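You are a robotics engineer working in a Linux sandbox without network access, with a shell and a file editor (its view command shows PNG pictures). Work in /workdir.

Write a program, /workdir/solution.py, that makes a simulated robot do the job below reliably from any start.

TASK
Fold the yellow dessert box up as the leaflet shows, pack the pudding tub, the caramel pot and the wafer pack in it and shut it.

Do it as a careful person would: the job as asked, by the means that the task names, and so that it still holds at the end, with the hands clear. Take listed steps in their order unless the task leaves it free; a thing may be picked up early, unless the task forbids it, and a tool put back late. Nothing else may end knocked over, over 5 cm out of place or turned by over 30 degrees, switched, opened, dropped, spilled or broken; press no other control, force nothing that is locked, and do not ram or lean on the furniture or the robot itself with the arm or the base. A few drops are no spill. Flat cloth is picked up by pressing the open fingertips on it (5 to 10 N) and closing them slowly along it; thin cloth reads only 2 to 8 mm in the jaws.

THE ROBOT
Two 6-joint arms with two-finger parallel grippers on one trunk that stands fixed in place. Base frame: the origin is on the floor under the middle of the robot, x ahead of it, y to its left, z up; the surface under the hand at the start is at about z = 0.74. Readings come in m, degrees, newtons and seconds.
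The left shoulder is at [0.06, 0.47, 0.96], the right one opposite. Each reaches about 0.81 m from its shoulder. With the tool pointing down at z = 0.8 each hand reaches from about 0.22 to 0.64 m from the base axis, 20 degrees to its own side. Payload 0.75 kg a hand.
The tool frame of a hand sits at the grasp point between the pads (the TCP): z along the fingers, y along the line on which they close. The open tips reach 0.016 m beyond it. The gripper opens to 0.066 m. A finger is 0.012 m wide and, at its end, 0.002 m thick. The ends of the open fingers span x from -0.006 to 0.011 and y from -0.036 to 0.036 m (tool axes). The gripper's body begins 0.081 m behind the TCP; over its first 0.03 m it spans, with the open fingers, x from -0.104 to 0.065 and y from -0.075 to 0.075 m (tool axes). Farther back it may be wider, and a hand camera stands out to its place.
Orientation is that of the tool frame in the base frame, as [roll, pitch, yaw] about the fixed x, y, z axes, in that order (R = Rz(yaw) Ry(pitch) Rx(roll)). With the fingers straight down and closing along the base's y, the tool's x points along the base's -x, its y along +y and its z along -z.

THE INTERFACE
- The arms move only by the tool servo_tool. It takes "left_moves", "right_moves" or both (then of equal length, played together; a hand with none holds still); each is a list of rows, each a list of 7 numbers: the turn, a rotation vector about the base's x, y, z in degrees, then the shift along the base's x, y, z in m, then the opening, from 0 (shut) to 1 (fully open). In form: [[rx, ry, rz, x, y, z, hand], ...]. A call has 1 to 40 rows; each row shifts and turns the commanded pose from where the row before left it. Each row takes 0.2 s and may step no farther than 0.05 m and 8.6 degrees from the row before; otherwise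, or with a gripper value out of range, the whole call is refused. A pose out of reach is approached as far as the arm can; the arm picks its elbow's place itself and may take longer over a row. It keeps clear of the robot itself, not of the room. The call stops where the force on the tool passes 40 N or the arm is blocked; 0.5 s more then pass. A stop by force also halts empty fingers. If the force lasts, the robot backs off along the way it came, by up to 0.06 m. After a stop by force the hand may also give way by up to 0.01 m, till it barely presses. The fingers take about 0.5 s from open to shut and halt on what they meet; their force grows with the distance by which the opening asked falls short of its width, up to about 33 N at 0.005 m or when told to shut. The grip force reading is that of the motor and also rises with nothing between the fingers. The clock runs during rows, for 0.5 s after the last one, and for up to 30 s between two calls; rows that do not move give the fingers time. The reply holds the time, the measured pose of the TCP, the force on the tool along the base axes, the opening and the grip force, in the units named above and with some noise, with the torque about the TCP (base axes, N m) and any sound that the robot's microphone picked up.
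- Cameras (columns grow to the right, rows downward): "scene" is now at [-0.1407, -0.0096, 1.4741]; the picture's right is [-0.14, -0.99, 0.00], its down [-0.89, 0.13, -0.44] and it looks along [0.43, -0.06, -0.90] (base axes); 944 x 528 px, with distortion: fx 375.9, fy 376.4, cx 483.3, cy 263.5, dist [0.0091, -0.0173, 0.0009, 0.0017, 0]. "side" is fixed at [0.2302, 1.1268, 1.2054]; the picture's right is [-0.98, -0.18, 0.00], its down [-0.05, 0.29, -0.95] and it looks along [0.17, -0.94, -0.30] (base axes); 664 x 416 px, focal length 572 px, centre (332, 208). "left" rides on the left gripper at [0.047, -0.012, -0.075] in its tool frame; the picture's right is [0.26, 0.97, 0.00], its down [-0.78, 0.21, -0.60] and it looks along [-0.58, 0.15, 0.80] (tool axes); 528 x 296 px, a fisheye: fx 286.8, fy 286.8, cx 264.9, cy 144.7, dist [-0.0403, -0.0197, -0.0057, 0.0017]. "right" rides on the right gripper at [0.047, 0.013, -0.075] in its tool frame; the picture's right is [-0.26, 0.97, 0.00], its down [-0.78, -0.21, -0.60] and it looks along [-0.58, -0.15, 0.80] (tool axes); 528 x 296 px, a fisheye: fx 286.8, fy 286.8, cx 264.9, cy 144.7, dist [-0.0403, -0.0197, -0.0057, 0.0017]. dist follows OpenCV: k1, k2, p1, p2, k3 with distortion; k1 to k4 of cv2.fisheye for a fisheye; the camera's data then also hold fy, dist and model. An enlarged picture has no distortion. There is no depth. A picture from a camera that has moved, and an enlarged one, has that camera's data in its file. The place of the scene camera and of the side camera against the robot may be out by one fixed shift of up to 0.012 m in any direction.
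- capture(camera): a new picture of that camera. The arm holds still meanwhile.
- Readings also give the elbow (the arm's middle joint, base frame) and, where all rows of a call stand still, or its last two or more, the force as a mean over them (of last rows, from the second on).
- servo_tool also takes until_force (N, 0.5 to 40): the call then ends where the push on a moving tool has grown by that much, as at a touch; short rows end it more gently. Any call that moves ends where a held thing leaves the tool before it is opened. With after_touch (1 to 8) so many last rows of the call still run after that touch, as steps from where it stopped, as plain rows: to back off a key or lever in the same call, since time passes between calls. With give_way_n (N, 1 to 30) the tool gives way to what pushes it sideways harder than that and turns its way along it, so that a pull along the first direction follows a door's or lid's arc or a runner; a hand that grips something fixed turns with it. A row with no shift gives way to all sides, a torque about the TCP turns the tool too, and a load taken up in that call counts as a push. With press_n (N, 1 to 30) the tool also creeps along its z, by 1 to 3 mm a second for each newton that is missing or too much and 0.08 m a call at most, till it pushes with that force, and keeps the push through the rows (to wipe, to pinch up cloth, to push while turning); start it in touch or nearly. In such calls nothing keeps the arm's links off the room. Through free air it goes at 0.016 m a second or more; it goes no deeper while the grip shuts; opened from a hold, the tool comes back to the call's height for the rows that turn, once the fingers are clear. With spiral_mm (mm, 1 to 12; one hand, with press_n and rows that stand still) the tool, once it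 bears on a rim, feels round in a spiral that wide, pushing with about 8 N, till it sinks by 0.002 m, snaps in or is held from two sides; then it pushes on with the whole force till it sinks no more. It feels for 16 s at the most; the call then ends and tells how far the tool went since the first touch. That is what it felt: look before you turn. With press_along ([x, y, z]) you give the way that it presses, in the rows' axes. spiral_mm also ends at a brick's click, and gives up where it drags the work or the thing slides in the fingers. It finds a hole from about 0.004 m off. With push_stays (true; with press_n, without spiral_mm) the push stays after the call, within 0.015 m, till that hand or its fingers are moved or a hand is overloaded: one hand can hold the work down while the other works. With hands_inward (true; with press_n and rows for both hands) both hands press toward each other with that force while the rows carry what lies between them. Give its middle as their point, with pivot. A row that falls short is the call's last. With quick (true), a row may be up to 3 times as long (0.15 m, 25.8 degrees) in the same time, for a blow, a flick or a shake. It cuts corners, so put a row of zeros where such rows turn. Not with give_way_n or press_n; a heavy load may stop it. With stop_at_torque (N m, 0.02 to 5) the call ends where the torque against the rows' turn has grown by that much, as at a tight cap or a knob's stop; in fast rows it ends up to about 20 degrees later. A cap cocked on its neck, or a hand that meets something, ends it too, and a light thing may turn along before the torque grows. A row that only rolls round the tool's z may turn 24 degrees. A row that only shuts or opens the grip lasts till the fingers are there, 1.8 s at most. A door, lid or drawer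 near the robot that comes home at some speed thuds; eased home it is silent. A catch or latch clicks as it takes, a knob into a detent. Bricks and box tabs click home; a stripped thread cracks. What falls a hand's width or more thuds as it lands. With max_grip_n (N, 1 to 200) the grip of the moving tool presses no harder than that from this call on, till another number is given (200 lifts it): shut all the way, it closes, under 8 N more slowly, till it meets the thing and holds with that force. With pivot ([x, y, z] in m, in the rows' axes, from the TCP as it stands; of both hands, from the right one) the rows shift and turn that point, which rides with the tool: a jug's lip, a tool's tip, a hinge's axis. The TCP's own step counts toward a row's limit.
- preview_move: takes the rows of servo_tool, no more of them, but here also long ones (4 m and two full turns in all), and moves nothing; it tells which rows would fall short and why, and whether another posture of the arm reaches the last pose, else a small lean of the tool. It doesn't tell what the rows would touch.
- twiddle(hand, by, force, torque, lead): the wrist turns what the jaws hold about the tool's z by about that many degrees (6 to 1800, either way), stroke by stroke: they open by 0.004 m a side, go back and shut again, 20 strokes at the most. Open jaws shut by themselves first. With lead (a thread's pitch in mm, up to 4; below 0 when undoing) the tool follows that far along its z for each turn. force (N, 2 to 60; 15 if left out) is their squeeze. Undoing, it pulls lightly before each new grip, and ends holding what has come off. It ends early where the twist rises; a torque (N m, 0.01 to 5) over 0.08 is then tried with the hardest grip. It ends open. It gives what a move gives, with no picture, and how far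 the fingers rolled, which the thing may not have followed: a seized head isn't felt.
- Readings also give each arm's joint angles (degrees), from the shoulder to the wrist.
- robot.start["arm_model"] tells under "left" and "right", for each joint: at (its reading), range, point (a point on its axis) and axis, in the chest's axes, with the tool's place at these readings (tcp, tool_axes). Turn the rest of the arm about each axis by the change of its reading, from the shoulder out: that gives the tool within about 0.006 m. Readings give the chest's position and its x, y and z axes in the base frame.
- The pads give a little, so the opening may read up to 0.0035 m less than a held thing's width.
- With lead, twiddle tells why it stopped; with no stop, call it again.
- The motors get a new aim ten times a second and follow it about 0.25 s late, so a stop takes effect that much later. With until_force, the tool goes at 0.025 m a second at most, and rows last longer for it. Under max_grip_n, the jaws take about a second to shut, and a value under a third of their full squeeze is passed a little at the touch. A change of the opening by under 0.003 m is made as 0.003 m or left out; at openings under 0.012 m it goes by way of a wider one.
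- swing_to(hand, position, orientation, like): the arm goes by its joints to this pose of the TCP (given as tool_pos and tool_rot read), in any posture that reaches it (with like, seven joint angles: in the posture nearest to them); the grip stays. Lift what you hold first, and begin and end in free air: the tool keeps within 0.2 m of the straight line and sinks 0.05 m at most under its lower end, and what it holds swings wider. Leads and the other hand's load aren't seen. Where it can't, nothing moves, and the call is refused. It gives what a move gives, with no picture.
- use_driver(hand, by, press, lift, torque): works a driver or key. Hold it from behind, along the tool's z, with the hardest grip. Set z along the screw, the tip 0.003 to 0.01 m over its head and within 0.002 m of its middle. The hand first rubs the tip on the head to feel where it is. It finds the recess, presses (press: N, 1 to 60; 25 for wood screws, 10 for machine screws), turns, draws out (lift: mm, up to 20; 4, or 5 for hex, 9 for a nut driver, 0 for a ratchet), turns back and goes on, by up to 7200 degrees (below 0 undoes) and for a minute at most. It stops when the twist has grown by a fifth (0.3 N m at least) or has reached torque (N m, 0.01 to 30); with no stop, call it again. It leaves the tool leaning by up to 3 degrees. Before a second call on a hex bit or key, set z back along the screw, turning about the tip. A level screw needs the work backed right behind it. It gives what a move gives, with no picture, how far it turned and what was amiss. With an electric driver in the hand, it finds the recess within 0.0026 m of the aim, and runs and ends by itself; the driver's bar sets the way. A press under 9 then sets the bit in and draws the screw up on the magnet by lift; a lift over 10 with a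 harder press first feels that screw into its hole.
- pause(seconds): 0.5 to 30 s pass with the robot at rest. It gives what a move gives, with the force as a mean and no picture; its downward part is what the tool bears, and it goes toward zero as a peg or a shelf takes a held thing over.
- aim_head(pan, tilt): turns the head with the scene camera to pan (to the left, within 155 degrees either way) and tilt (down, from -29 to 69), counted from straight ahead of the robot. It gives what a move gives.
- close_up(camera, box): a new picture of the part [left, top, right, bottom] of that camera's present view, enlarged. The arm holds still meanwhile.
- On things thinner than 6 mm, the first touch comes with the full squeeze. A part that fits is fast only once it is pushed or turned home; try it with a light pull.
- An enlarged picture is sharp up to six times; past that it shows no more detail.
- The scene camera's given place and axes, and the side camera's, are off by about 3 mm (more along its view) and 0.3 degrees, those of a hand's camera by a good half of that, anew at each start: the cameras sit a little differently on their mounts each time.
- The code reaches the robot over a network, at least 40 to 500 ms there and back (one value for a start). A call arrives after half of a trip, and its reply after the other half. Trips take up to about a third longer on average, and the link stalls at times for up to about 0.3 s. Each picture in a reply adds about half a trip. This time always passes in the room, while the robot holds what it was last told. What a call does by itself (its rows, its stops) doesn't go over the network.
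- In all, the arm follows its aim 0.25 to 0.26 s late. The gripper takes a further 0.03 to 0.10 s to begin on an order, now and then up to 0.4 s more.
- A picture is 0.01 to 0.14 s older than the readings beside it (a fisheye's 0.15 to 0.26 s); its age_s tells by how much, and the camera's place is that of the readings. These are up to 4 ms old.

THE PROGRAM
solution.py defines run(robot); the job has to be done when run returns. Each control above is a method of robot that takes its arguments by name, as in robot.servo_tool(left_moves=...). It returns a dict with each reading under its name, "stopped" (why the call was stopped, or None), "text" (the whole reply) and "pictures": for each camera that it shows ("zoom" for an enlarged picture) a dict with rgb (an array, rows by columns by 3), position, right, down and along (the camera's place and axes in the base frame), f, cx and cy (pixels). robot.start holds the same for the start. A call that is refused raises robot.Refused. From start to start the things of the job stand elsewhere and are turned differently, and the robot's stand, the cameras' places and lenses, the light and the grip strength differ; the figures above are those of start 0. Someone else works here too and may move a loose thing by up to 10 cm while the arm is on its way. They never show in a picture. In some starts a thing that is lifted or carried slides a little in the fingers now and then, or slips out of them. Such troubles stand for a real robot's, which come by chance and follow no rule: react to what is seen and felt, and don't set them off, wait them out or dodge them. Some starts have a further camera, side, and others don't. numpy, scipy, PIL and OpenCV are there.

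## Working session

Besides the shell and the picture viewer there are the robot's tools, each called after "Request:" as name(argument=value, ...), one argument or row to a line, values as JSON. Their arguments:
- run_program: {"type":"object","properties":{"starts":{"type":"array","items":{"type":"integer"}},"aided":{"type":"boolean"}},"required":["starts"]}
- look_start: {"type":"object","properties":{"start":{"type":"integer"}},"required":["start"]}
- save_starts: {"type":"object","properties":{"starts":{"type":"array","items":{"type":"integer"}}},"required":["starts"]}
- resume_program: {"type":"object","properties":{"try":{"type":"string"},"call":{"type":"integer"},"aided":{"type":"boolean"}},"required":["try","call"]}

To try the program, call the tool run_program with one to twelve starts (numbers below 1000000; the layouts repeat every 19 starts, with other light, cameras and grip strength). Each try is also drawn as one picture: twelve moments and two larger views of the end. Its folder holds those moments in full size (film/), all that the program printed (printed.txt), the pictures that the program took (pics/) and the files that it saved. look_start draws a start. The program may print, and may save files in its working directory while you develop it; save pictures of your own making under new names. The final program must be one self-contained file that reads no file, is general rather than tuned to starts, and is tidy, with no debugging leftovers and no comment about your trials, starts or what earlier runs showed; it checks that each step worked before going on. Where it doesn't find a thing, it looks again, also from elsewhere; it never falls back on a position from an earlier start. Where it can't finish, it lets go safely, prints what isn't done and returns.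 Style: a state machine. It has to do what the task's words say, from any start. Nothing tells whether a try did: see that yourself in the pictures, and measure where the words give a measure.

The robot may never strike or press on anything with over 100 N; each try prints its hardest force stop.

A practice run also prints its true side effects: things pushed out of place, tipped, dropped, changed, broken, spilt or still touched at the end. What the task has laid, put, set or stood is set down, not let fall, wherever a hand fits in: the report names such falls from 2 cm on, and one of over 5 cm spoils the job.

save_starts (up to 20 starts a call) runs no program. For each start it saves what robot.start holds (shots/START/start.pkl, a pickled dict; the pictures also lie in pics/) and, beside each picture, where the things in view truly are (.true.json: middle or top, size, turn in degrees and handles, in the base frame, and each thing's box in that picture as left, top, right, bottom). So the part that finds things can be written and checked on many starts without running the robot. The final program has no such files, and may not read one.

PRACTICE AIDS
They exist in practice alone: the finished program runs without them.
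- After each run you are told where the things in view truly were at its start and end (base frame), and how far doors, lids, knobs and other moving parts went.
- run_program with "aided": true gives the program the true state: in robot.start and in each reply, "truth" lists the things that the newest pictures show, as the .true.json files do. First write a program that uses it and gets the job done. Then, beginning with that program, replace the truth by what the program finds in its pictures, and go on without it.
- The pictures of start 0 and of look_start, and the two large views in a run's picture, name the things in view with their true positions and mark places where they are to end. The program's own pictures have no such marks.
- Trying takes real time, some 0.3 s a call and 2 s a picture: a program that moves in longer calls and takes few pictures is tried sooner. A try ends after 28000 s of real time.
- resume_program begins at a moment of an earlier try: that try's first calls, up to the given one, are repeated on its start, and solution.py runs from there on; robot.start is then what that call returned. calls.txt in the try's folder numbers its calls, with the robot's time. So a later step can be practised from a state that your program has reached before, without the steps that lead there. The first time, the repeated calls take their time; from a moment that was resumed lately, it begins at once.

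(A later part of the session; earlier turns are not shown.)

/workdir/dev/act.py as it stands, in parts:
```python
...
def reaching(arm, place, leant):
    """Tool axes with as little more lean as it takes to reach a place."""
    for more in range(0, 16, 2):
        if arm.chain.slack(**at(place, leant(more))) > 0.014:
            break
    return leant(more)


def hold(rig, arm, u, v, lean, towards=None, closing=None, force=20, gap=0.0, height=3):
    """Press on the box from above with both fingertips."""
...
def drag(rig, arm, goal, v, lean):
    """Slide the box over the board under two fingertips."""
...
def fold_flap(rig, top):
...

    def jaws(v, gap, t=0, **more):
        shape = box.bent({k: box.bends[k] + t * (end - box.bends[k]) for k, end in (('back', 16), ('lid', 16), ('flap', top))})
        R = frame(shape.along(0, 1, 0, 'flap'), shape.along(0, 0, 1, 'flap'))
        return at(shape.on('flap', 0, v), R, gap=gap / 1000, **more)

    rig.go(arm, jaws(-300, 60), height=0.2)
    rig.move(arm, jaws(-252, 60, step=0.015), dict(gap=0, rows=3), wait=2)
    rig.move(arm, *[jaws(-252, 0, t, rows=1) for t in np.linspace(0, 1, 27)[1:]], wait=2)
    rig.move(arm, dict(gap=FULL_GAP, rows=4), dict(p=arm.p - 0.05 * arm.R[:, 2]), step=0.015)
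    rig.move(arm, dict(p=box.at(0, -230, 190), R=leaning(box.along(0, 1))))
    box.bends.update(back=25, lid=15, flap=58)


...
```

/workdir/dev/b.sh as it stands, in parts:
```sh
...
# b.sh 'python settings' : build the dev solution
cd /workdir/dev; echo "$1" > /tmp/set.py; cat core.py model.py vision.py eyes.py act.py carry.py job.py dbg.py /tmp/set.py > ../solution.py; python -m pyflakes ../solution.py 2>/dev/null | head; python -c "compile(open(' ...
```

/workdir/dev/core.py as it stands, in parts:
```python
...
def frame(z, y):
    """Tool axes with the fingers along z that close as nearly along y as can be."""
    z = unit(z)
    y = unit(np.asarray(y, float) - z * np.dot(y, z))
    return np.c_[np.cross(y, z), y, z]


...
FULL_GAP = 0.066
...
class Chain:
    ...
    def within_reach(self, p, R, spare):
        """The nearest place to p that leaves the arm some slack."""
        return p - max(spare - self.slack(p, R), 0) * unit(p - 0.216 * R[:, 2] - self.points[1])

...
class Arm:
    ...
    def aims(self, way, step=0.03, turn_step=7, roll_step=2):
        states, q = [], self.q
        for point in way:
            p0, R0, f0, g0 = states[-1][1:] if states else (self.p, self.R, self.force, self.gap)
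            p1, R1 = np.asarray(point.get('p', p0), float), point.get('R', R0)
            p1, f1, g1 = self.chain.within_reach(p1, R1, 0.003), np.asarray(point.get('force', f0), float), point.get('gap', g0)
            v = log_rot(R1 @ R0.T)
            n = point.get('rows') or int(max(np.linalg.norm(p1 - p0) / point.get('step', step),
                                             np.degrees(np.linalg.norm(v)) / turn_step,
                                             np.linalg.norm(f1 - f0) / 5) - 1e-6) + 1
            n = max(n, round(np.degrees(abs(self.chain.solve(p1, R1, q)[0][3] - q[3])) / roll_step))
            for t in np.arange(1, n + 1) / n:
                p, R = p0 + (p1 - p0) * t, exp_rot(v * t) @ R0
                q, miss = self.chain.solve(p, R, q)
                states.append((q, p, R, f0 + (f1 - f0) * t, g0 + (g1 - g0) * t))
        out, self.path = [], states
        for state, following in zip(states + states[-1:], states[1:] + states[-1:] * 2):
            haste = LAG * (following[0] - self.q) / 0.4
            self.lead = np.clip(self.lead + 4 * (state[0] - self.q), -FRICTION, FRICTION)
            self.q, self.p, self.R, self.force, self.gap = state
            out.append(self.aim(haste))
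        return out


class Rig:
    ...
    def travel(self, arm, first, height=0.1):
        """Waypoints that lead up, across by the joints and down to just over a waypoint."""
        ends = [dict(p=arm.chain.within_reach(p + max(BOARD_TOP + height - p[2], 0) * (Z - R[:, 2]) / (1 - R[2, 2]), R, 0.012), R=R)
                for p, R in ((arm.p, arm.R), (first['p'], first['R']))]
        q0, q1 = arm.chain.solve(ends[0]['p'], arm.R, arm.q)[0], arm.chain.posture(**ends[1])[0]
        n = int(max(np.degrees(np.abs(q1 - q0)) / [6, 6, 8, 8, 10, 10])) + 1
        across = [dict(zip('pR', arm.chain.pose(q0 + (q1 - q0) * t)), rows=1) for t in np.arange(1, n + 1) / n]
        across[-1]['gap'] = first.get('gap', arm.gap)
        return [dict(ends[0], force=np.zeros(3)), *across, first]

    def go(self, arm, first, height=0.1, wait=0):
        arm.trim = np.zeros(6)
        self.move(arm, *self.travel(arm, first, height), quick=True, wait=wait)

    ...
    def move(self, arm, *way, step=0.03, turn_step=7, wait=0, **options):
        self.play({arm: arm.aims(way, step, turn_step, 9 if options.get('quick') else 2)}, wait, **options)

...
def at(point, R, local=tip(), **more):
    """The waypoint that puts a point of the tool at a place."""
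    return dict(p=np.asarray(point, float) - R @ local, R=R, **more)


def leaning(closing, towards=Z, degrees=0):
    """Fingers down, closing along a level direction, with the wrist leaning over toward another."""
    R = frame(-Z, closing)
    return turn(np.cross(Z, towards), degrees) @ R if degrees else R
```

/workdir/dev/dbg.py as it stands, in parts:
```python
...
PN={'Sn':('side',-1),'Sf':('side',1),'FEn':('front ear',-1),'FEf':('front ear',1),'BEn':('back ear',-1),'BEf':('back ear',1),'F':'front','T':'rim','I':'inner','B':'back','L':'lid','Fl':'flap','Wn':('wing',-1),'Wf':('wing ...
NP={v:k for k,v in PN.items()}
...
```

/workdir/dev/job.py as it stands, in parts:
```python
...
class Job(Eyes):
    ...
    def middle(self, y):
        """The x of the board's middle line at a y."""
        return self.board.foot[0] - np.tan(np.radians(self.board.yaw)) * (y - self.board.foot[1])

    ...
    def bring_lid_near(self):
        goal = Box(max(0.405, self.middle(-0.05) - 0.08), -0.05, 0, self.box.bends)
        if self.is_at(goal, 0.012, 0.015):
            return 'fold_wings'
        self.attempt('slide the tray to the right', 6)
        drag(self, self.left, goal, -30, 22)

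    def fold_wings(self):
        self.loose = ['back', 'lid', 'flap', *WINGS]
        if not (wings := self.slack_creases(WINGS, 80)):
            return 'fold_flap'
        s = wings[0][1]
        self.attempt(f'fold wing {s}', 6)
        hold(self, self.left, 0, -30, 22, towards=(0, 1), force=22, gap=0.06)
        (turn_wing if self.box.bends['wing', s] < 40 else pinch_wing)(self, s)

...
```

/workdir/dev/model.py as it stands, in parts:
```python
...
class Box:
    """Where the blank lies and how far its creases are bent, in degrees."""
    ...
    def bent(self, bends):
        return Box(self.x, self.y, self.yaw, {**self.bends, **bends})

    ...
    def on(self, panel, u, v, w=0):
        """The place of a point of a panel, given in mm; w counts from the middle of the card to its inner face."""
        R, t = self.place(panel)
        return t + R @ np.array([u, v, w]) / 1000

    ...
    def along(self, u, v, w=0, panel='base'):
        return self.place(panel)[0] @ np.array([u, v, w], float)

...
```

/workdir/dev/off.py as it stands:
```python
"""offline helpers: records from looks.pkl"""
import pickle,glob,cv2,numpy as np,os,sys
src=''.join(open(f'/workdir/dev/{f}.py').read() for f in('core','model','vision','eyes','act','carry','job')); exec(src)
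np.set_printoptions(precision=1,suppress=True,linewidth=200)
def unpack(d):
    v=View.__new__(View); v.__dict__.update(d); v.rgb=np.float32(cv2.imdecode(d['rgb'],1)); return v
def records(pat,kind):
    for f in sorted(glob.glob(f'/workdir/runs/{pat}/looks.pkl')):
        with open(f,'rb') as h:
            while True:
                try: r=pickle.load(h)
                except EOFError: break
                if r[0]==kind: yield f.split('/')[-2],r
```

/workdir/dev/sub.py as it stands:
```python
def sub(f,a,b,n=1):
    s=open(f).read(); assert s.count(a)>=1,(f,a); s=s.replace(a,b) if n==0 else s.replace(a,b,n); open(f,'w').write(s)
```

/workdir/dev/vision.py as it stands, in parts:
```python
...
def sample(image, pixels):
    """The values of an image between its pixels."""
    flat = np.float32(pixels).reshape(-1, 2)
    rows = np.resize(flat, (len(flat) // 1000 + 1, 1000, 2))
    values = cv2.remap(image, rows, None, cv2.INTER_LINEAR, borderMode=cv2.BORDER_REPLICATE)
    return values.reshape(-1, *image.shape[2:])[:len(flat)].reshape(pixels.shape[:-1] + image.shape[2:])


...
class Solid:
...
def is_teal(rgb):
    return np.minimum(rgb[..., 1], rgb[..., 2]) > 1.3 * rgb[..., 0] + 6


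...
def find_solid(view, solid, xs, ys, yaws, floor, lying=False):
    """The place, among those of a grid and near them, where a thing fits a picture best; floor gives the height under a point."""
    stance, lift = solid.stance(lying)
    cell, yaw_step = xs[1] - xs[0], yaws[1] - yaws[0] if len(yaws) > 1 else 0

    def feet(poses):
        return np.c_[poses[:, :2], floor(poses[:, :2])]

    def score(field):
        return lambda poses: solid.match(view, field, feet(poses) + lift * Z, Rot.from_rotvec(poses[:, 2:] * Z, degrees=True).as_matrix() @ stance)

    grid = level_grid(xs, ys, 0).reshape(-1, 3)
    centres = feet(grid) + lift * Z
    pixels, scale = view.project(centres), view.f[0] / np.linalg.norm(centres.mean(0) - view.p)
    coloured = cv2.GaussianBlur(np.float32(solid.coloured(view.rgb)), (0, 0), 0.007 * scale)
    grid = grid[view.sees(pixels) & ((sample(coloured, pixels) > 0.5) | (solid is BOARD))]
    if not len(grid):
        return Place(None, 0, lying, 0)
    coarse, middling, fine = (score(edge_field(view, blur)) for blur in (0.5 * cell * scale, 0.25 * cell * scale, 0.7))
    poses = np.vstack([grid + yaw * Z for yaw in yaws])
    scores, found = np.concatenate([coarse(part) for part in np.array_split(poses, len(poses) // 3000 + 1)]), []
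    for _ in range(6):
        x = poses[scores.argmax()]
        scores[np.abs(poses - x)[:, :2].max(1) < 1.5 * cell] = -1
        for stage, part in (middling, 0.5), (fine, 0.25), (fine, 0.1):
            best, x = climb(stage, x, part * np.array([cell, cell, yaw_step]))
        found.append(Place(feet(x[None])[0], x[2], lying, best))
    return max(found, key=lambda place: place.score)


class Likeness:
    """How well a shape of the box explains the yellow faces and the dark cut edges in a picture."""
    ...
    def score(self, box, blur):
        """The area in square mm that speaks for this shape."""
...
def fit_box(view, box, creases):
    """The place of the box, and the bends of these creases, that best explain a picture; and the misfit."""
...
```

View /tmp/m.png

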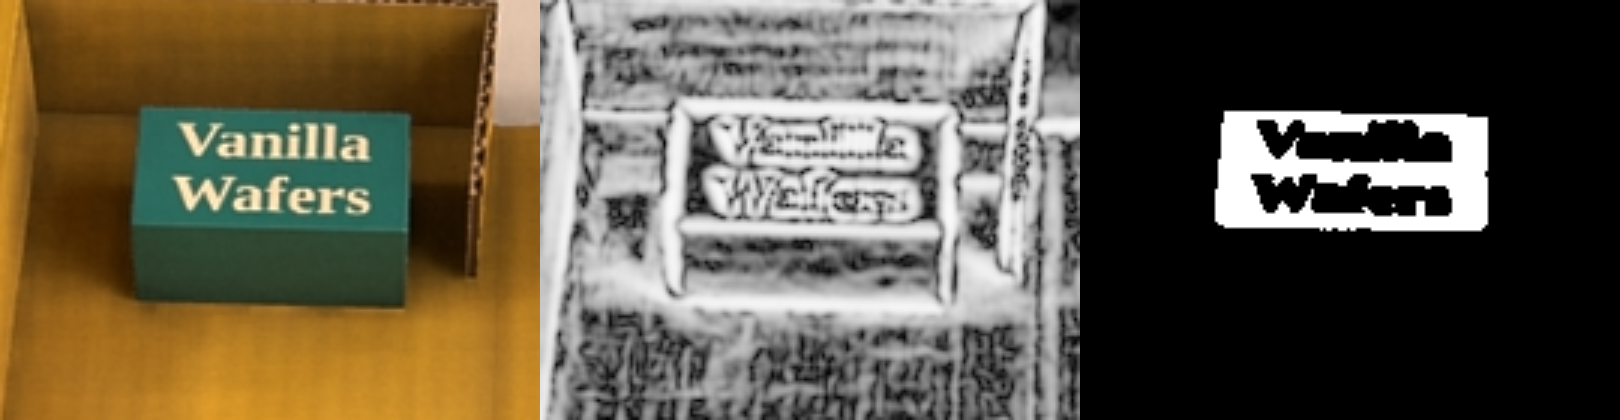

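```bash
cd /workdir/dev; python - <<'E'
from sub import sub
sub('vision.py',"return np.minimum(rgb[..., 1], rgb[..., 2]) > 1.3 * rgb[..., 0] + 6","return np.minimum(rgb[..., 1], 1.6 * rgb[..., 2]) > 1.2 * rgb[..., 0] + 4")
sub('vision.py',"(sample(coloured, pixels) > 0.5)","(sample(coloured, pixels) > 0.3)")
sub('core.py',"within_reach(p1, R1, 0.003)","within_reach(p1, R1, 0.009)")
sub('core.py',"R, 0.012), R=R)","R, 0.015), R=R)")
sub('act.py',"leant(more))) > 0.014","leant(more))) > 0.02")
sub('act.py','''    def jaws(v, gap, t=0, **more):
        shape = box.bent({k: box.bends[k] + t * (end - box.bends[k]) for k, end in (('back', 16), ('lid', 16), ('flap', top))})
        R = frame(shape.along(0, 1, 0, 'flap'), shape.along(0, 0, 1, 'flap'))
        return at(shape.on('flap', 0, v), R, gap=gap / 1000, **more)

    rig.go(arm, jaws(-300, 60), height=0.2)
    rig.move(arm, jaws(-252, 60, step=0.015), dict(gap=0, rows=3), wait=2)
    rig.move(arm, *[jaws(-252, 0, t, rows=1) for t in np.linspace(0, 1, 27)[1:]], wait=2)
    rig.move(arm, dict(gap=FULL_GAP, rows=4), dict(p=arm.p - 0.05 * arm.R[:, 2]), step=0.015)
    rig.move(arm, dict(p=box.at(0, -230, 190), R=leaning(box.along(0, 1))))
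    box.bends.update(back=25, lid=15, flap=58)
''','''    creases = 'back', 'lid', 'flap'
    start, rest = [box.bends[crease] for crease in creases], (24, 16, 66)

    def jaws(bends, v, gap, **more):
        shape = box.bent(dict(zip(creases, bends)))
        R = frame(shape.along(0, 1, 0, 'flap'), shape.along(0, 0, 1, 'flap'))
        return at(shape.on('flap', 0, v), R, gap=gap / 1000, **more)

    rig.go(arm, jaws(start, -300, 60), height=0.2)
    rig.move(arm, jaws(start, -252, 60, step=0.015), dict(gap=0, rows=3), wait=2)
    rig.move(arm, *[jaws(bends, -252, 0, rows=1) for bends in np.linspace(start, (16, 16, top), 27)[1:]], wait=2)
    rig.move(arm, dict(gap=0.04, rows=4), jaws(rest, -262, 60, rows=8), jaws(rest, -300, 60), step=0.015)
    box.bends.update(zip(creases, rest))
''')
sub('job.py',"goal = Box(max(0.405, self.middle(-0.05) - 0.08), -0.05, 0, self.box.bends)","goal = Box(max(0.405, self.middle(-0.07) - 0.08), -0.07, 0, self.box.bends)")
sub('job.py',"hold(self, self.left, 0, -30, 22, towards=(0, 1), force=22, gap=0.06)","hold(self, self.left, 0, -12, 22, towards=(0, 1), force=22, gap=0.06)")
sub('job.py',"drag(self, self.left, goal, -30, 22)\n\n    def fold_wings","drag(self, self.left, goal, -12, 26)\n\n    def fold_wings")
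sub('job.py',"drag(self, self.left, goal, -30, 22)","drag(self, self.left, goal, -20, 22)")
E
cat > an31.py <<'E'
from off import *
import time
exec(open('dbg.py').read().split('\n')[5]); exec(open('dbg.py').read().split('\n')[6]); NP={v:k for k,v in PN.items()}
for run,r in records(sys.argv[1],'box'):
    _,n,state,pv,guess,loose,tb,bias,seen=r
    if not tb or 'lid' not in loose or tb['bends']['lid']<3: continue
    v=unpack(pv); g=Box(**guess); t=time.time(); b,mis=fit_box(v,g,loose); L=Likeness(v)
    T=Box(tb['x']+bias[0]/1000,tb['y']+bias[1]/1000,b.yaw,{k:(x if x==x else b.bends[k]) for k,x in tb['bends'].items()})
    T2=b.bent({k:T.bends[k] for k in loose})
    print(run[:3],n,f'{time.time()-t:.1f}s',np.array([b.x-T.x,b.y-T.y])*1000,*[f'{NP[k]}{b.bends[k]:.0f}/{T.bends[k]:.0f}' for k in loose],'score',*[round(L.score(x,1.2)-L.score(b,1.2)) for x in(T,T2)],mis.round(3).tolist())
E
sed -n 6,7p dbg.py | cut -c1-30; python an31.py '05[89]*'
```

```text
SH={'right side':'Sn','left si
PN={'Sn':('side',-1),'Sf':('si
058 269 0.3s [2. 2.] BEf83/82 BEn76/80 B18/3 L7/21 score -2761 -1881 [0.01, 0.018]
058 292 0.4s [1.6 1. ] BEf82/82 BEn77/80 B9/5 L22/26 score -1171 -682 [0.003, 0.005]
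059 318 0.3s [0.9 1.3] B38/36 L16/18 Fl0/-2 Wn56/56 Wf6/10 score -295 -411 [0.003, 0.004]
059 329 0.4s [1.3 1. ] B38/34 L10/17 Fl1/-3 Wn88/88 Wf7/10 score -898 -79 [0.002, 0.003]
059 339 0.3s [ 2.7 -3. ] B38/37 L18/18 Fl-1/-4 Wn89/88 Wf57/56 score -351 -748 [0.013, 0.004]
059 349 0.3s [2.2 1.2] B37/38 L18/18 Fl0/0 Wn88/88 Wf93/93 score -745 -499 [0.004, 0.002]
059 362 0.4s [1.9 1.2] B5/5 L47/38 Fl40/51 Wn89/88 Wf94/93 score -4111 -2769 [0.007, 0.005]
059 372 0.5s [0.9 1.2] B8/8 L25/29 Fl56/56 Wn87/88 Wf94/93 score -2203 -2217 [0.002, 0.002]
059 378 0.3s [2.5 1.4] B8/5 L25/30 Fl60/56 Wn87/88 Wf93/93 score -1167 -248 [0.003, 0.003]
059 397 0.3s [2.2 1.5] B8/6 L26/30 Fl58/56 Wn87/88 Wf93/93 score -1143 -288 [0.002, 0.018]
059 403 0.2s [1.5 1.5] B8/6 L26/30 Fl58/56 Wn87/88 Wf94/93 score -878 -242 [0.003, 0.017]
```

```bash
cd /workdir/dev && wc -l core.py model.py vision.py eyes.py act.py carry.py job.py dbg.py && cat b.sh dry.sh lg.sh
```

```text
  311 core.py
  133 model.py
  369 vision.py
  117 eyes.py
  337 act.py
  161 carry.py
  279 job.py
  146 dbg.py
 1853 total
#!/bin/bash
# b.sh 'python settings' : build the dev solution
cd /workdir/dev; echo "$1" > /tmp/set.py; cat core.py model.py vision.py eyes.py act.py carry.py job.py dbg.py /tmp/set.py > ../solution.py; python -m pyflakes ../solution.py 2>/dev/null | head; python -c "compile(open('../solution.py').read(),'s','exec')"
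#!/bin/bash
cd /workdir/dev; echo $1 | tr ' ' '\n' | xargs -P2 -I{} sh -c 'OMP_NUM_THREADS=1 DRYRUN=1 python fake.py {} > /tmp/dry{}.txt 2>&1'; for k in $1; do echo "-- $k"; uniq /tmp/dry$k.txt | cut -c1-220 | head -${N:-20}; done
#!/bin/bash
# lg.sh [n] : logs of the last n runs
cd /workdir/runs; for d in $(ls -d [0-9]* | tail -${1:-1}); do echo "== $d"; grep -v "${SKIP:-zzzz}" $d/log.txt | sed 's/ r@\[-91 -22  20\] e\[[^]]*\] F\[[^]]*\] g[0-9.]*//; s/  */ /g; s/(the readings are.*//' | cut -c1-200; done
```

```bash
cd /workdir/dev && cat core.py model.py
```

```text
import collections
import contextlib
import copy
import itertools
import re

import cv2
import numpy as np
from scipy.optimize import least_squares
from scipy.spatial import cKDTree
from scipy.spatial.transform import Rotation as Rot

X, Y, Z = np.eye(3)


class Setback(Exception):
    """A step has not gone as planned."""


def unit(v):
    v = np.asarray(v, float)
    return v / np.linalg.norm(v)


def exp_rot(v):
    return cv2.Rodrigues(np.asarray(v, float))[0]


def log_rot(R):
    return Rot.from_matrix(R).as_rotvec()


def turn(axis, degrees):
    return exp_rot(np.radians(degrees) * unit(axis))


def frame(z, y):
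    """Tool axes with the fingers along z that close as nearly along y as can be."""
    z = unit(z)
    y = unit(np.asarray(y, float) - z * np.dot(y, z))
    return np.c_[np.cross(y, z), y, z]


def cross(a, b):
    return a[..., [1, 2, 0]] * b[..., [2, 0, 1]] - a[..., [2, 0, 1]] * b[..., [1, 2, 0]]


JOINTS = [0, 1, 3, 4, 5, 6]
STIFFNESS = np.array([43, 265, 227, 10, 37, 10.4])
FRICTION = np.radians([0.18, 0.65, 0.39, 0.14, 0.1, 0.25])
SAG = np.radians([0, -0.17, -0.16, -0.9, -0.5, 0])
LAG = np.array([0.05, 0, 0, 0.58, 0.08, 0.03])
FULL_GAP = 0.066
CAMERA_MOUNT = np.array([0.047, 0.0124, -0.0755])


class Chain:
    """Kinematics of one arm."""

    def __init__(self, start, hand):
        model, chest = start['arm_model'][hand], np.array(start['chest position'])
        self.home = np.radians(np.array(model['at'])[JOINTS])
        self.limits = np.radians(np.array(model['range'])[JOINTS])
        self.points = np.array(model['point'])[JOINTS] + chest
        self.axes = np.array([unit(model['axis'][i]) for i in JOINTS])
        self.skews = np.array([np.cross(np.eye(3), a) for a in self.axes])
        self.squares = self.skews @ self.skews
        self.tcp = np.array(model['tcp']) + chest
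        self.tool = Rot.from_matrix(np.array(model['tool_axes']).T).as_matrix()

    def mounted(self, shift, tilt):
        """The same arm with its foot a little shifted and tilted."""
        other, R, foot = copy.copy(self), exp_rot([*tilt, 0]), self.points[0]
        other.points, other.tcp = ((p - foot) @ R.T + foot + shift for p in (self.points, self.tcp))
        other.axes, other.tool = self.axes @ R.T, R @ self.tool
        other.skews, other.squares = R @ self.skews @ R.T, R @ self.squares @ R.T
        return other

    def links(self, q):
        d = (q - self.home)[:, None, None]
        turns = np.eye(3) + np.sin(d) * self.skews + (1 - np.cos(d)) * self.squares
        R, t, points, axes = np.eye(3), np.zeros(3), np.empty((6, 3)), np.empty((6, 3))
        for i in range(6):
            points[i], axes[i] = R @ self.points[i] + t, R @ self.axes[i]
            R = R @ turns[i]
            t = points[i] - R @ self.points[i]
        return R @ self.tcp + t, R @ self.tool, points, axes

    def pose(self, q):
        return self.links(q)[:2]

    def solve(self, p, R, q, rounds=40):
        """Joint angles for a pose, from the guess q on, and the miss that is left."""
        for _ in range(rounds):
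            p1, R1, points, axes = self.links(q)
            e = np.concatenate([p - p1, 0.2 * cv2.Rodrigues(R @ R1.T)[0].ravel()])
            if e @ e < 1e-10:
                break
            J = np.vstack([cross(axes, p1 - points).T, 0.2 * axes.T])
            d = np.linalg.solve(J.T @ J + (1e-6 + 0.02 * (e @ e)) * np.eye(6), J.T @ e)
            q = np.clip(q + d * min(1, 0.3 / (np.abs(d).max() + 1e-12)), *self.limits.T)
        return q, np.sqrt(e @ e)

    def posture(self, p, R):
        """The joint angles for a pose, with the elbow up and the wrist bent down, and the miss."""
        x, y, _ = p - 0.216 * R[:, 2] - self.points[0]
        q = np.r_[np.arctan2(y, x) * self.axes[0, 2], 0.3, 1.3, 0, 1.3, 0]
        _, unrolled, _, axes = self.links(q)
        between = unrolled.T @ R
        q[5] = np.arctan2(between[1, 0] - between[0, 1], between[0, 0] + between[1, 1]) * (axes[5] @ unrolled[:, 2])
        found = self.solve(p, R, q, 100)
        if found[1] > 1e-4:
            found = min(found, self.solve(p, R, found[0] * [1, 1, 1, 1, 1, -1], 100), key=lambda f: f[1])
        return found

    def slack(self, p, R):
        """How much farther than a pose the arm could reach."""
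        return 0.6 - np.linalg.norm(p - 0.216 * R[:, 2] - self.points[1])

    def within_reach(self, p, R, spare):
        """The nearest place to p that leaves the arm some slack."""
        return p - max(spare - self.slack(p, R), 0) * unit(p - 0.216 * R[:, 2] - self.points[1])

    def give(self, q, force):
        """How far the motors' aim has to lead to bear the arm's weight and push with a force."""
        p, R, points, axes = self.links(q)
        centres = np.vstack([(points[1:5] + points[2:6]) / 2, p - 0.12 * R[:, 2]])
        weights = 9.81 * np.array([0.8, 0.32, 0.41, 0.12, 0.6])
        moments = np.array([weights[max(i - 1, 0):] @ (centres[max(i - 1, 0):] - points[i]) for i in range(6)])
        gravity = (cross(moments, -Z) * axes).sum(1)
        return SAG * gravity + (cross(p + 0.016 * R[:, 2] - points, force) * axes).sum(1) / STIFFNESS


def read_pose(reading, hand):
    return np.array(reading[hand + '_tool_pos']), Rot.from_euler('xyz', reading[hand + '_tool_rot'], degrees=True).as_matrix()


class Arm:
    """What one arm has been told, in true poses, and the rows that tell it more."""

    def __init__(self, start, hand):
        self.name = hand
        self.chain = self.nominal = Chain(start, hand)
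        self.side = np.sign(self.chain.points[0, 1])
        self.mount = CAMERA_MOUNT * [1, -self.side, 1], read_pose(start, hand)[1].T @ View(start['pictures'][hand]).R
        self.offset, self.errors = np.zeros(6), np.zeros(17)
        self.gap, self.adrift, self.parked, self.load = FULL_GAP, False, False, None
        self.restart(self.chain.home)
        self.told = self.aim()[:2]

    def correct(self, errors):
        """Take on the errors of the six joints, of the foot's place and tilt, and of the camera's place and turn."""
        self.q, self.offset, self.errors = self.q + errors[:6] - self.offset, errors[:6], errors
        self.chain = self.nominal.mounted(errors[6:9], errors[9:11])
        self.p, self.R = self.chain.pose(self.q)

    def camera(self, read_joints, errors):
        p, R = self.nominal.mounted(errors[6:9], errors[9:11]).pose(read_joints + errors[:6])
        return p + R @ (self.mount[0] + errors[11:14]), R @ exp_rot(errors[14:]) @ self.mount[1]

    def restart(self, q):
        self.q, self.lead, self.trim, self.force = q, np.zeros(6), np.zeros(6), np.zeros(3)
        self.p, self.R = self.chain.pose(q)

    def aim(self, haste=0):
        q = self.q - self.offset + self.chain.give(self.q, self.force) + self.lead + self.trim + haste
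        return *self.nominal.pose(q), self.gap

    def row(self, aim, limit):
        """The step from the last aim to the next, if need be in several equal parts."""
        p, R, gap = aim
        step = np.r_[np.degrees(log_rot(R @ self.told[1].T)), p - self.told[0]]
        self.told = p, R
        return step, int(max(np.linalg.norm(step[:3]) / 8.4, np.linalg.norm(step[3:]) / 0.048) / limit) + 1, gap / FULL_GAP

    def aims(self, way, step=0.03, turn_step=7, roll_step=2):
        states, q = [], self.q
        for point in way:
            p0, R0, f0, g0 = states[-1][1:] if states else (self.p, self.R, self.force, self.gap)
            p1, R1 = np.asarray(point.get('p', p0), float), point.get('R', R0)
            p1, f1, g1 = self.chain.within_reach(p1, R1, 0.009), np.asarray(point.get('force', f0), float), point.get('gap', g0)
            v = log_rot(R1 @ R0.T)
            n = point.get('rows') or int(max(np.linalg.norm(p1 - p0) / point.get('step', step),
                                             np.degrees(np.linalg.norm(v)) / turn_step,
                                             np.linalg.norm(f1 - f0) / 5) - 1e-6) + 1
            n = max(n, round(np.degrees(abs(self.chain.solve(p1, R1, q)[0][3] - q[3])) / roll_step))
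            for t in np.arange(1, n + 1) / n:
                p, R = p0 + (p1 - p0) * t, exp_rot(v * t) @ R0
                q, miss = self.chain.solve(p, R, q)
                states.append((q, p, R, f0 + (f1 - f0) * t, g0 + (g1 - g0) * t))
        out, self.path = [], states
        for state, following in zip(states + states[-1:], states[1:] + states[-1:] * 2):
            haste = LAG * (following[0] - self.q) / 0.4
            self.lead = np.clip(self.lead + 4 * (state[0] - self.q), -FRICTION, FRICTION)
            self.q, self.p, self.R, self.force, self.gap = state
            out.append(self.aim(haste))
        return out


class Rig:
    """Both arms and the cameras."""

    def __init__(self, robot):
        self.robot, self.reading = robot, robot.start
        self.heard = ''
        self.left, self.right = Arm(robot.start, 'left'), Arm(robot.start, 'right')

    def call(self, tool, **arguments):
        try:
            reply = getattr(self.robot, tool)(**arguments)
        except self.robot.Refused as refusal:
            raise Setback(f'{tool} was refused: {refusal}') from None
        if 'left_tool_pos' in reply:
            self.reading = reply
        self.heard += ' '.join(re.findall(r'heard: (.*)', reply['text']))
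        return reply

    def joints(self, arm):
        q = np.radians(np.array(self.reading[arm.name + '_joint angles'])[JOINTS])
        return q + arm.offset

    def pose(self, arm):
        return arm.chain.pose(self.joints(arm))

    def gap(self, arm):
        return self.reading[arm.name + '_opening']

    def regain(self, arm):
        """A call that is cut short leaves an arm's aim unknown: tell the arm anew to stay where it is."""
        q = self.joints(arm) - arm.offset + arm.chain.give(self.joints(arm), 0 * Z)
        arm.told = p, R = arm.nominal.pose(q)
        with contextlib.suppress(Setback):
            self.call('swing_to', hand=arm.name, position=p.tolist(), like=np.insert(np.degrees(q), 2, 0).tolist(),
                      orientation=Rot.from_matrix(R).as_euler('xyz', degrees=True).tolist())
            arm.adrift = False

    def travel(self, arm, first, height=0.1):
        """Waypoints that lead up, across by the joints and down to just over a waypoint."""
        ends = [dict(p=arm.chain.within_reach(p + max(BOARD_TOP + height - p[2], 0) * (Z - R[:, 2]) / (1 - R[2, 2]), R, 0.015), R=R)
                for p, R in ((arm.p, arm.R), (first['p'], first['R']))]
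        q0, q1 = arm.chain.solve(ends[0]['p'], arm.R, arm.q)[0], arm.chain.posture(**ends[1])[0]
        n = int(max(np.degrees(np.abs(q1 - q0)) / [6, 6, 8, 8, 10, 10])) + 1
        across = [dict(zip('pR', arm.chain.pose(q0 + (q1 - q0) * t)), rows=1) for t in np.arange(1, n + 1) / n]
        across[-1]['gap'] = first.get('gap', arm.gap)
        return [dict(ends[0], force=np.zeros(3)), *across, first]

    def go(self, arm, first, height=0.1, wait=0):
        arm.trim = np.zeros(6)
        self.move(arm, *self.travel(arm, first, height), quick=True, wait=wait)

    def play(self, aims, wait=0, **options):
        """Send each arm through its aims, and go on where card has only slid out of the fingers."""
        count, done = max(map(len, aims.values())) + wait, 0
        for arm in aims:
            arm.parked = False
        while done < count:
            rows, index = {arm: [] for arm in aims}, []
            while len(index) < 36 and done < count:
                steps = {arm: arm.row(a[min(done, len(a) - 1)], 3 if options.get('quick') else 1) for arm, a in aims.items()}
                n = max(parts for _, parts, _ in steps.values())
                for arm, (step, _, opening) in steps.items():
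                    rows[arm] += [[*(step / n).tolist(), float(opening)]] * n
                index, done = index + [done] * n, done + 1
            reply = self.call('servo_tool', **{arm.name + '_moves': r for arm, r in rows.items()}, **options)
            if reply['stopped'] or 'out of reach' in reply['text']:
                why = reply['stopped'] or 'a pose was out of reach'
                aims = {arm: aims.get(arm, [arm.aim()]) for arm in (self.left, self.right)}
                for arm in aims:
                    arm.adrift = True
                    self.regain(arm)
                if 'left the tool' not in why or any(arm.load for arm in aims):
                    for arm in aims:
                        arm.restart(self.joints(arm))
                    raise Setback(why.split('(the readings')[0])
                row = re.search(r'row (\d+)', why)
                done = index[min(int(row[1]), len(index)) - 1 if row else -1]

    def together(self, ways, wait=0, **options):
        self.play({arm: arm.aims(way, roll_step=9 if options.get('quick') else 2) for arm, way in ways.items()}, wait, **options)

    def move(self, arm, *way, step=0.03, turn_step=7, wait=0, **options):
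        self.play({arm: arm.aims(way, step, turn_step, 9 if options.get('quick') else 2)}, wait, **options)

    def settle(self, *arms, within=0.001, tries=3):
        for _ in range(tries):
            rows = {}
            for arm in arms:
                if np.linalg.norm(self.pose(arm)[0] - arm.p) > within:
                    e = arm.q - self.joints(arm)
                    arm.trim = arm.trim + 0.8 * e
                    arm.lead = arm.lead + 0.6 * (np.clip(arm.lead + 6 * e, -FRICTION, FRICTION) - arm.lead)
                    rows[arm] = [arm.aim()]
            if not rows:
                break
            self.play(rows, wait=1)


def tip(side=0, gap=FULL_GAP):
    """The inner edge of a fingertip in the tool frame; side is +1 or -1, or 0 for the point between them."""
    return np.array([0.0025, side * gap / 2, 0.016])


def at(point, R, local=tip(), **more):
    """The waypoint that puts a point of the tool at a place."""
    return dict(p=np.asarray(point, float) - R @ local, R=R, **more)


def leaning(closing, towards=Z, degrees=0):
    """Fingers down, closing along a level direction, with the wrist leaning over toward another."""
    R = frame(-Z, closing)
    return turn(np.cross(Z, towards), degrees) @ R if degrees else R


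TABLE_TOP, BOARD_TOP = 0.74, 0.756
NEAR, FAR = -1, 1


def level_grid(x, y, z):
    return np.stack(np.broadcast_arrays(x[:, None], y[None], z), -1)


def mirrored(half):
    return half + [(-u, v) for u, v in reversed(half)]


def blank():
    """The panels of the flat blank in mm: parent, a point of the crease, the way out from it, outline."""
    panels = {
        'base': (None, None, None, mirrored([(91.5, -66.6), (91.5, 66.6)])),
        'front': ('base', (0, 66.6), (0, 1), mirrored([(94, 66.6), (94, 114.7)])),
        'rim': ('front', (0, 114.7), (0, 1), mirrored([(89, 114.7), (89, 121.4)])),
        'inner': ('rim', (0, 121.4), (0, 1), mirrored([(89, 121.4), (86, 168), (70, 168), (67, 171), (35, 171), (32, 168)])),
        'back': ('base', (0, -66.6), (0, -1), mirrored([(94, -114.7), (94, -66.6)])),
        'lid': ('back', (0, -114.7), (0, -1), mirrored([(87.3, -238), (87.3, -114.7)])),
        'flap': ('lid', (0, -238), (0, -1), mirrored([(70, -277.4), (82, -238)]))}
    for s in NEAR, FAR:
        for name, parent, crease, out, outline in (
                ('side', 'base', (91.5, 0), (1, 0), [(91.5, -63.3), (139.7, -63.3), (139.7, 63.3), (91.5, 63.3)]),
                ('front ear', ('side', s), (116, 63.3), (0, 1),
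                 [(95.3, 63.3), (137.7, 63.3), (137.7, 104), (128, 123.5), (95.3, 123.5)]),
                ('back ear', ('side', s), (116, -63.3), (0, -1),
                 [(95.3, -118), (128, -118), (137.7, -98.5), (137.7, -63.3), (95.3, -63.3)]),
                ('wing', 'lid', (87.1, -176), (1, 0),
                 [(87.1, -231.8), (126.6, -215.5), (126.6, -163.5), (119.2, -149), (111.2, -137), (100.2, -126.2),
                  (93.5, -122.3), (87.1, -121.5)])):
            panels[name, s] = (parent, (s * crease[0], crease[1]), (s * out[0], out[1]), [(s * u, v) for u, v in outline[::s]])
    return panels


PANELS = blank()
NAMES = list(PANELS)
OUTLINES = [np.array([(u, v, 0) for u, v in PANELS[name][3]]) / 1000 for name in NAMES]
HINGES = {name: (np.array([*crease, 0]) / 1000, np.radians(np.cross([*out, 0], Z)))
          for name, (parent, crease, out, _) in PANELS.items() if parent}


def panel_chart():
    """For each square mm round the blank the number of the panel that lies there, or -1."""
    chart = np.full((640, 320), -1, np.int32)
    for k, name in enumerate(NAMES):
        cv2.fillPoly(chart, [np.int32((np.array(PANELS[name][3]) + (160, 320)) * 16)], k, shift=4)
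    return chart


CHART = panel_chart()


def panel_at(uv):
    return CHART[np.clip(uv[..., 1] * 1000 + 320.5, 0, 639).astype(int), np.clip(uv[..., 0] * 1000 + 160.5, 0, 319).astype(int)]


def edge_points(step=5):
    """Points along the cut edges: the panel's number, the place on the blank, the way out, and whether no card lies beyond."""
    found = []
    for k, name in enumerate(NAMES):
        corners = np.array(PANELS[name][3], float)
        for a, b in zip(corners, np.roll(corners, -1, 0)):
            length = np.linalg.norm(b - a)
            out = np.cross([*(b - a) / length, 0], Z)
            out *= np.sign(out[:2] @ (a - corners.mean(0)))
            n = int(length / step) * (length > 8)
            found += [(k, np.r_[a + (b - a) * (2 + (length - 4) * (i + 0.5) / n) / length, 0] / 1000, out) for i in range(n)]
    panel, place, out = map(np.array, zip(*found))
    beyond = panel_at(place + 0.002 * out)
    parent = np.array([NAMES.index(PANELS[name][0] or name) for name in NAMES])
    cut = (beyond < 0) | ((parent[beyond] != panel) & (parent[panel] != beyond))
    return panel[cut], place[cut], out[cut], ((beyond < 0) & (panel_at(place + 0.006 * out) < 0))[cut]


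EDGE_PANEL, EDGE_PLACE, EDGE_OUT, EDGE_OPEN = edge_points()


class Box:
    """Where the blank lies and how far its creases are bent, in degrees."""

    def __init__(self, x, y, yaw, bends=None):
        self.x, self.y, self.yaw = x, y, yaw
        self.bends = {**dict.fromkeys(HINGES, 0), **(bends or {})}

    def bent(self, bends):
        return Box(self.x, self.y, self.yaw, {**self.bends, **bends})

    def places(self, panels=NAMES):
        """The turns and shifts that take panels from the flat blank to where they are."""
        found = {'base': (turn(Z, self.yaw), np.array([self.x, self.y, BOARD_TOP + 0.0015]))}

        def place(panel):
            if panel not in found:
                (R, t), (crease, axis) = place(PANELS[panel][0]), HINGES[panel]
                turned = R @ exp_rot(axis * self.bends[panel])
                found[panel] = turned, t + (R - turned) @ crease
            return found[panel]

        return [place(panel) for panel in panels]

    def place(self, panel):
        return self.places([panel])[0]

    def corners(self):
        return np.vstack([outline @ R.T + t for outline, (R, t) in zip(OUTLINES, self.places())])

    def surface(self):
        grid = level_grid(np.arange(-0.138, 0.14, 0.006), np.arange(-0.276, 0.17, 0.006), 0)
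        return np.vstack([grid[panel_at(grid) == k] @ R.T + t for k, (R, t) in enumerate(self.places())])

    def measure(self, point):
        """A place in mm along the box and over the board."""
        return 1000 * (point - self.at(0, 0)) @ turn(Z, self.yaw)

    def on(self, panel, u, v, w=0):
        """The place of a point of a panel, given in mm; w counts from the middle of the card to its inner face."""
        R, t = self.place(panel)
        return t + R @ np.array([u, v, w]) / 1000

    def at(self, u, v, height=0):
        return self.on('base', u, v, height - 1.5)

    def along(self, u, v, w=0, panel='base'):
        return self.place(panel)[0] @ np.array([u, v, w], float)

    def outline(self):
        """Points on the outline of the upper face of the flat blank, and the way out from each."""
        R, t = self.place('base')
        return (EDGE_PLACE[EDGE_OPEN] + 0.0015 * Z) @ R.T + t, EDGE_OUT[EDGE_OPEN] @ R.T
```

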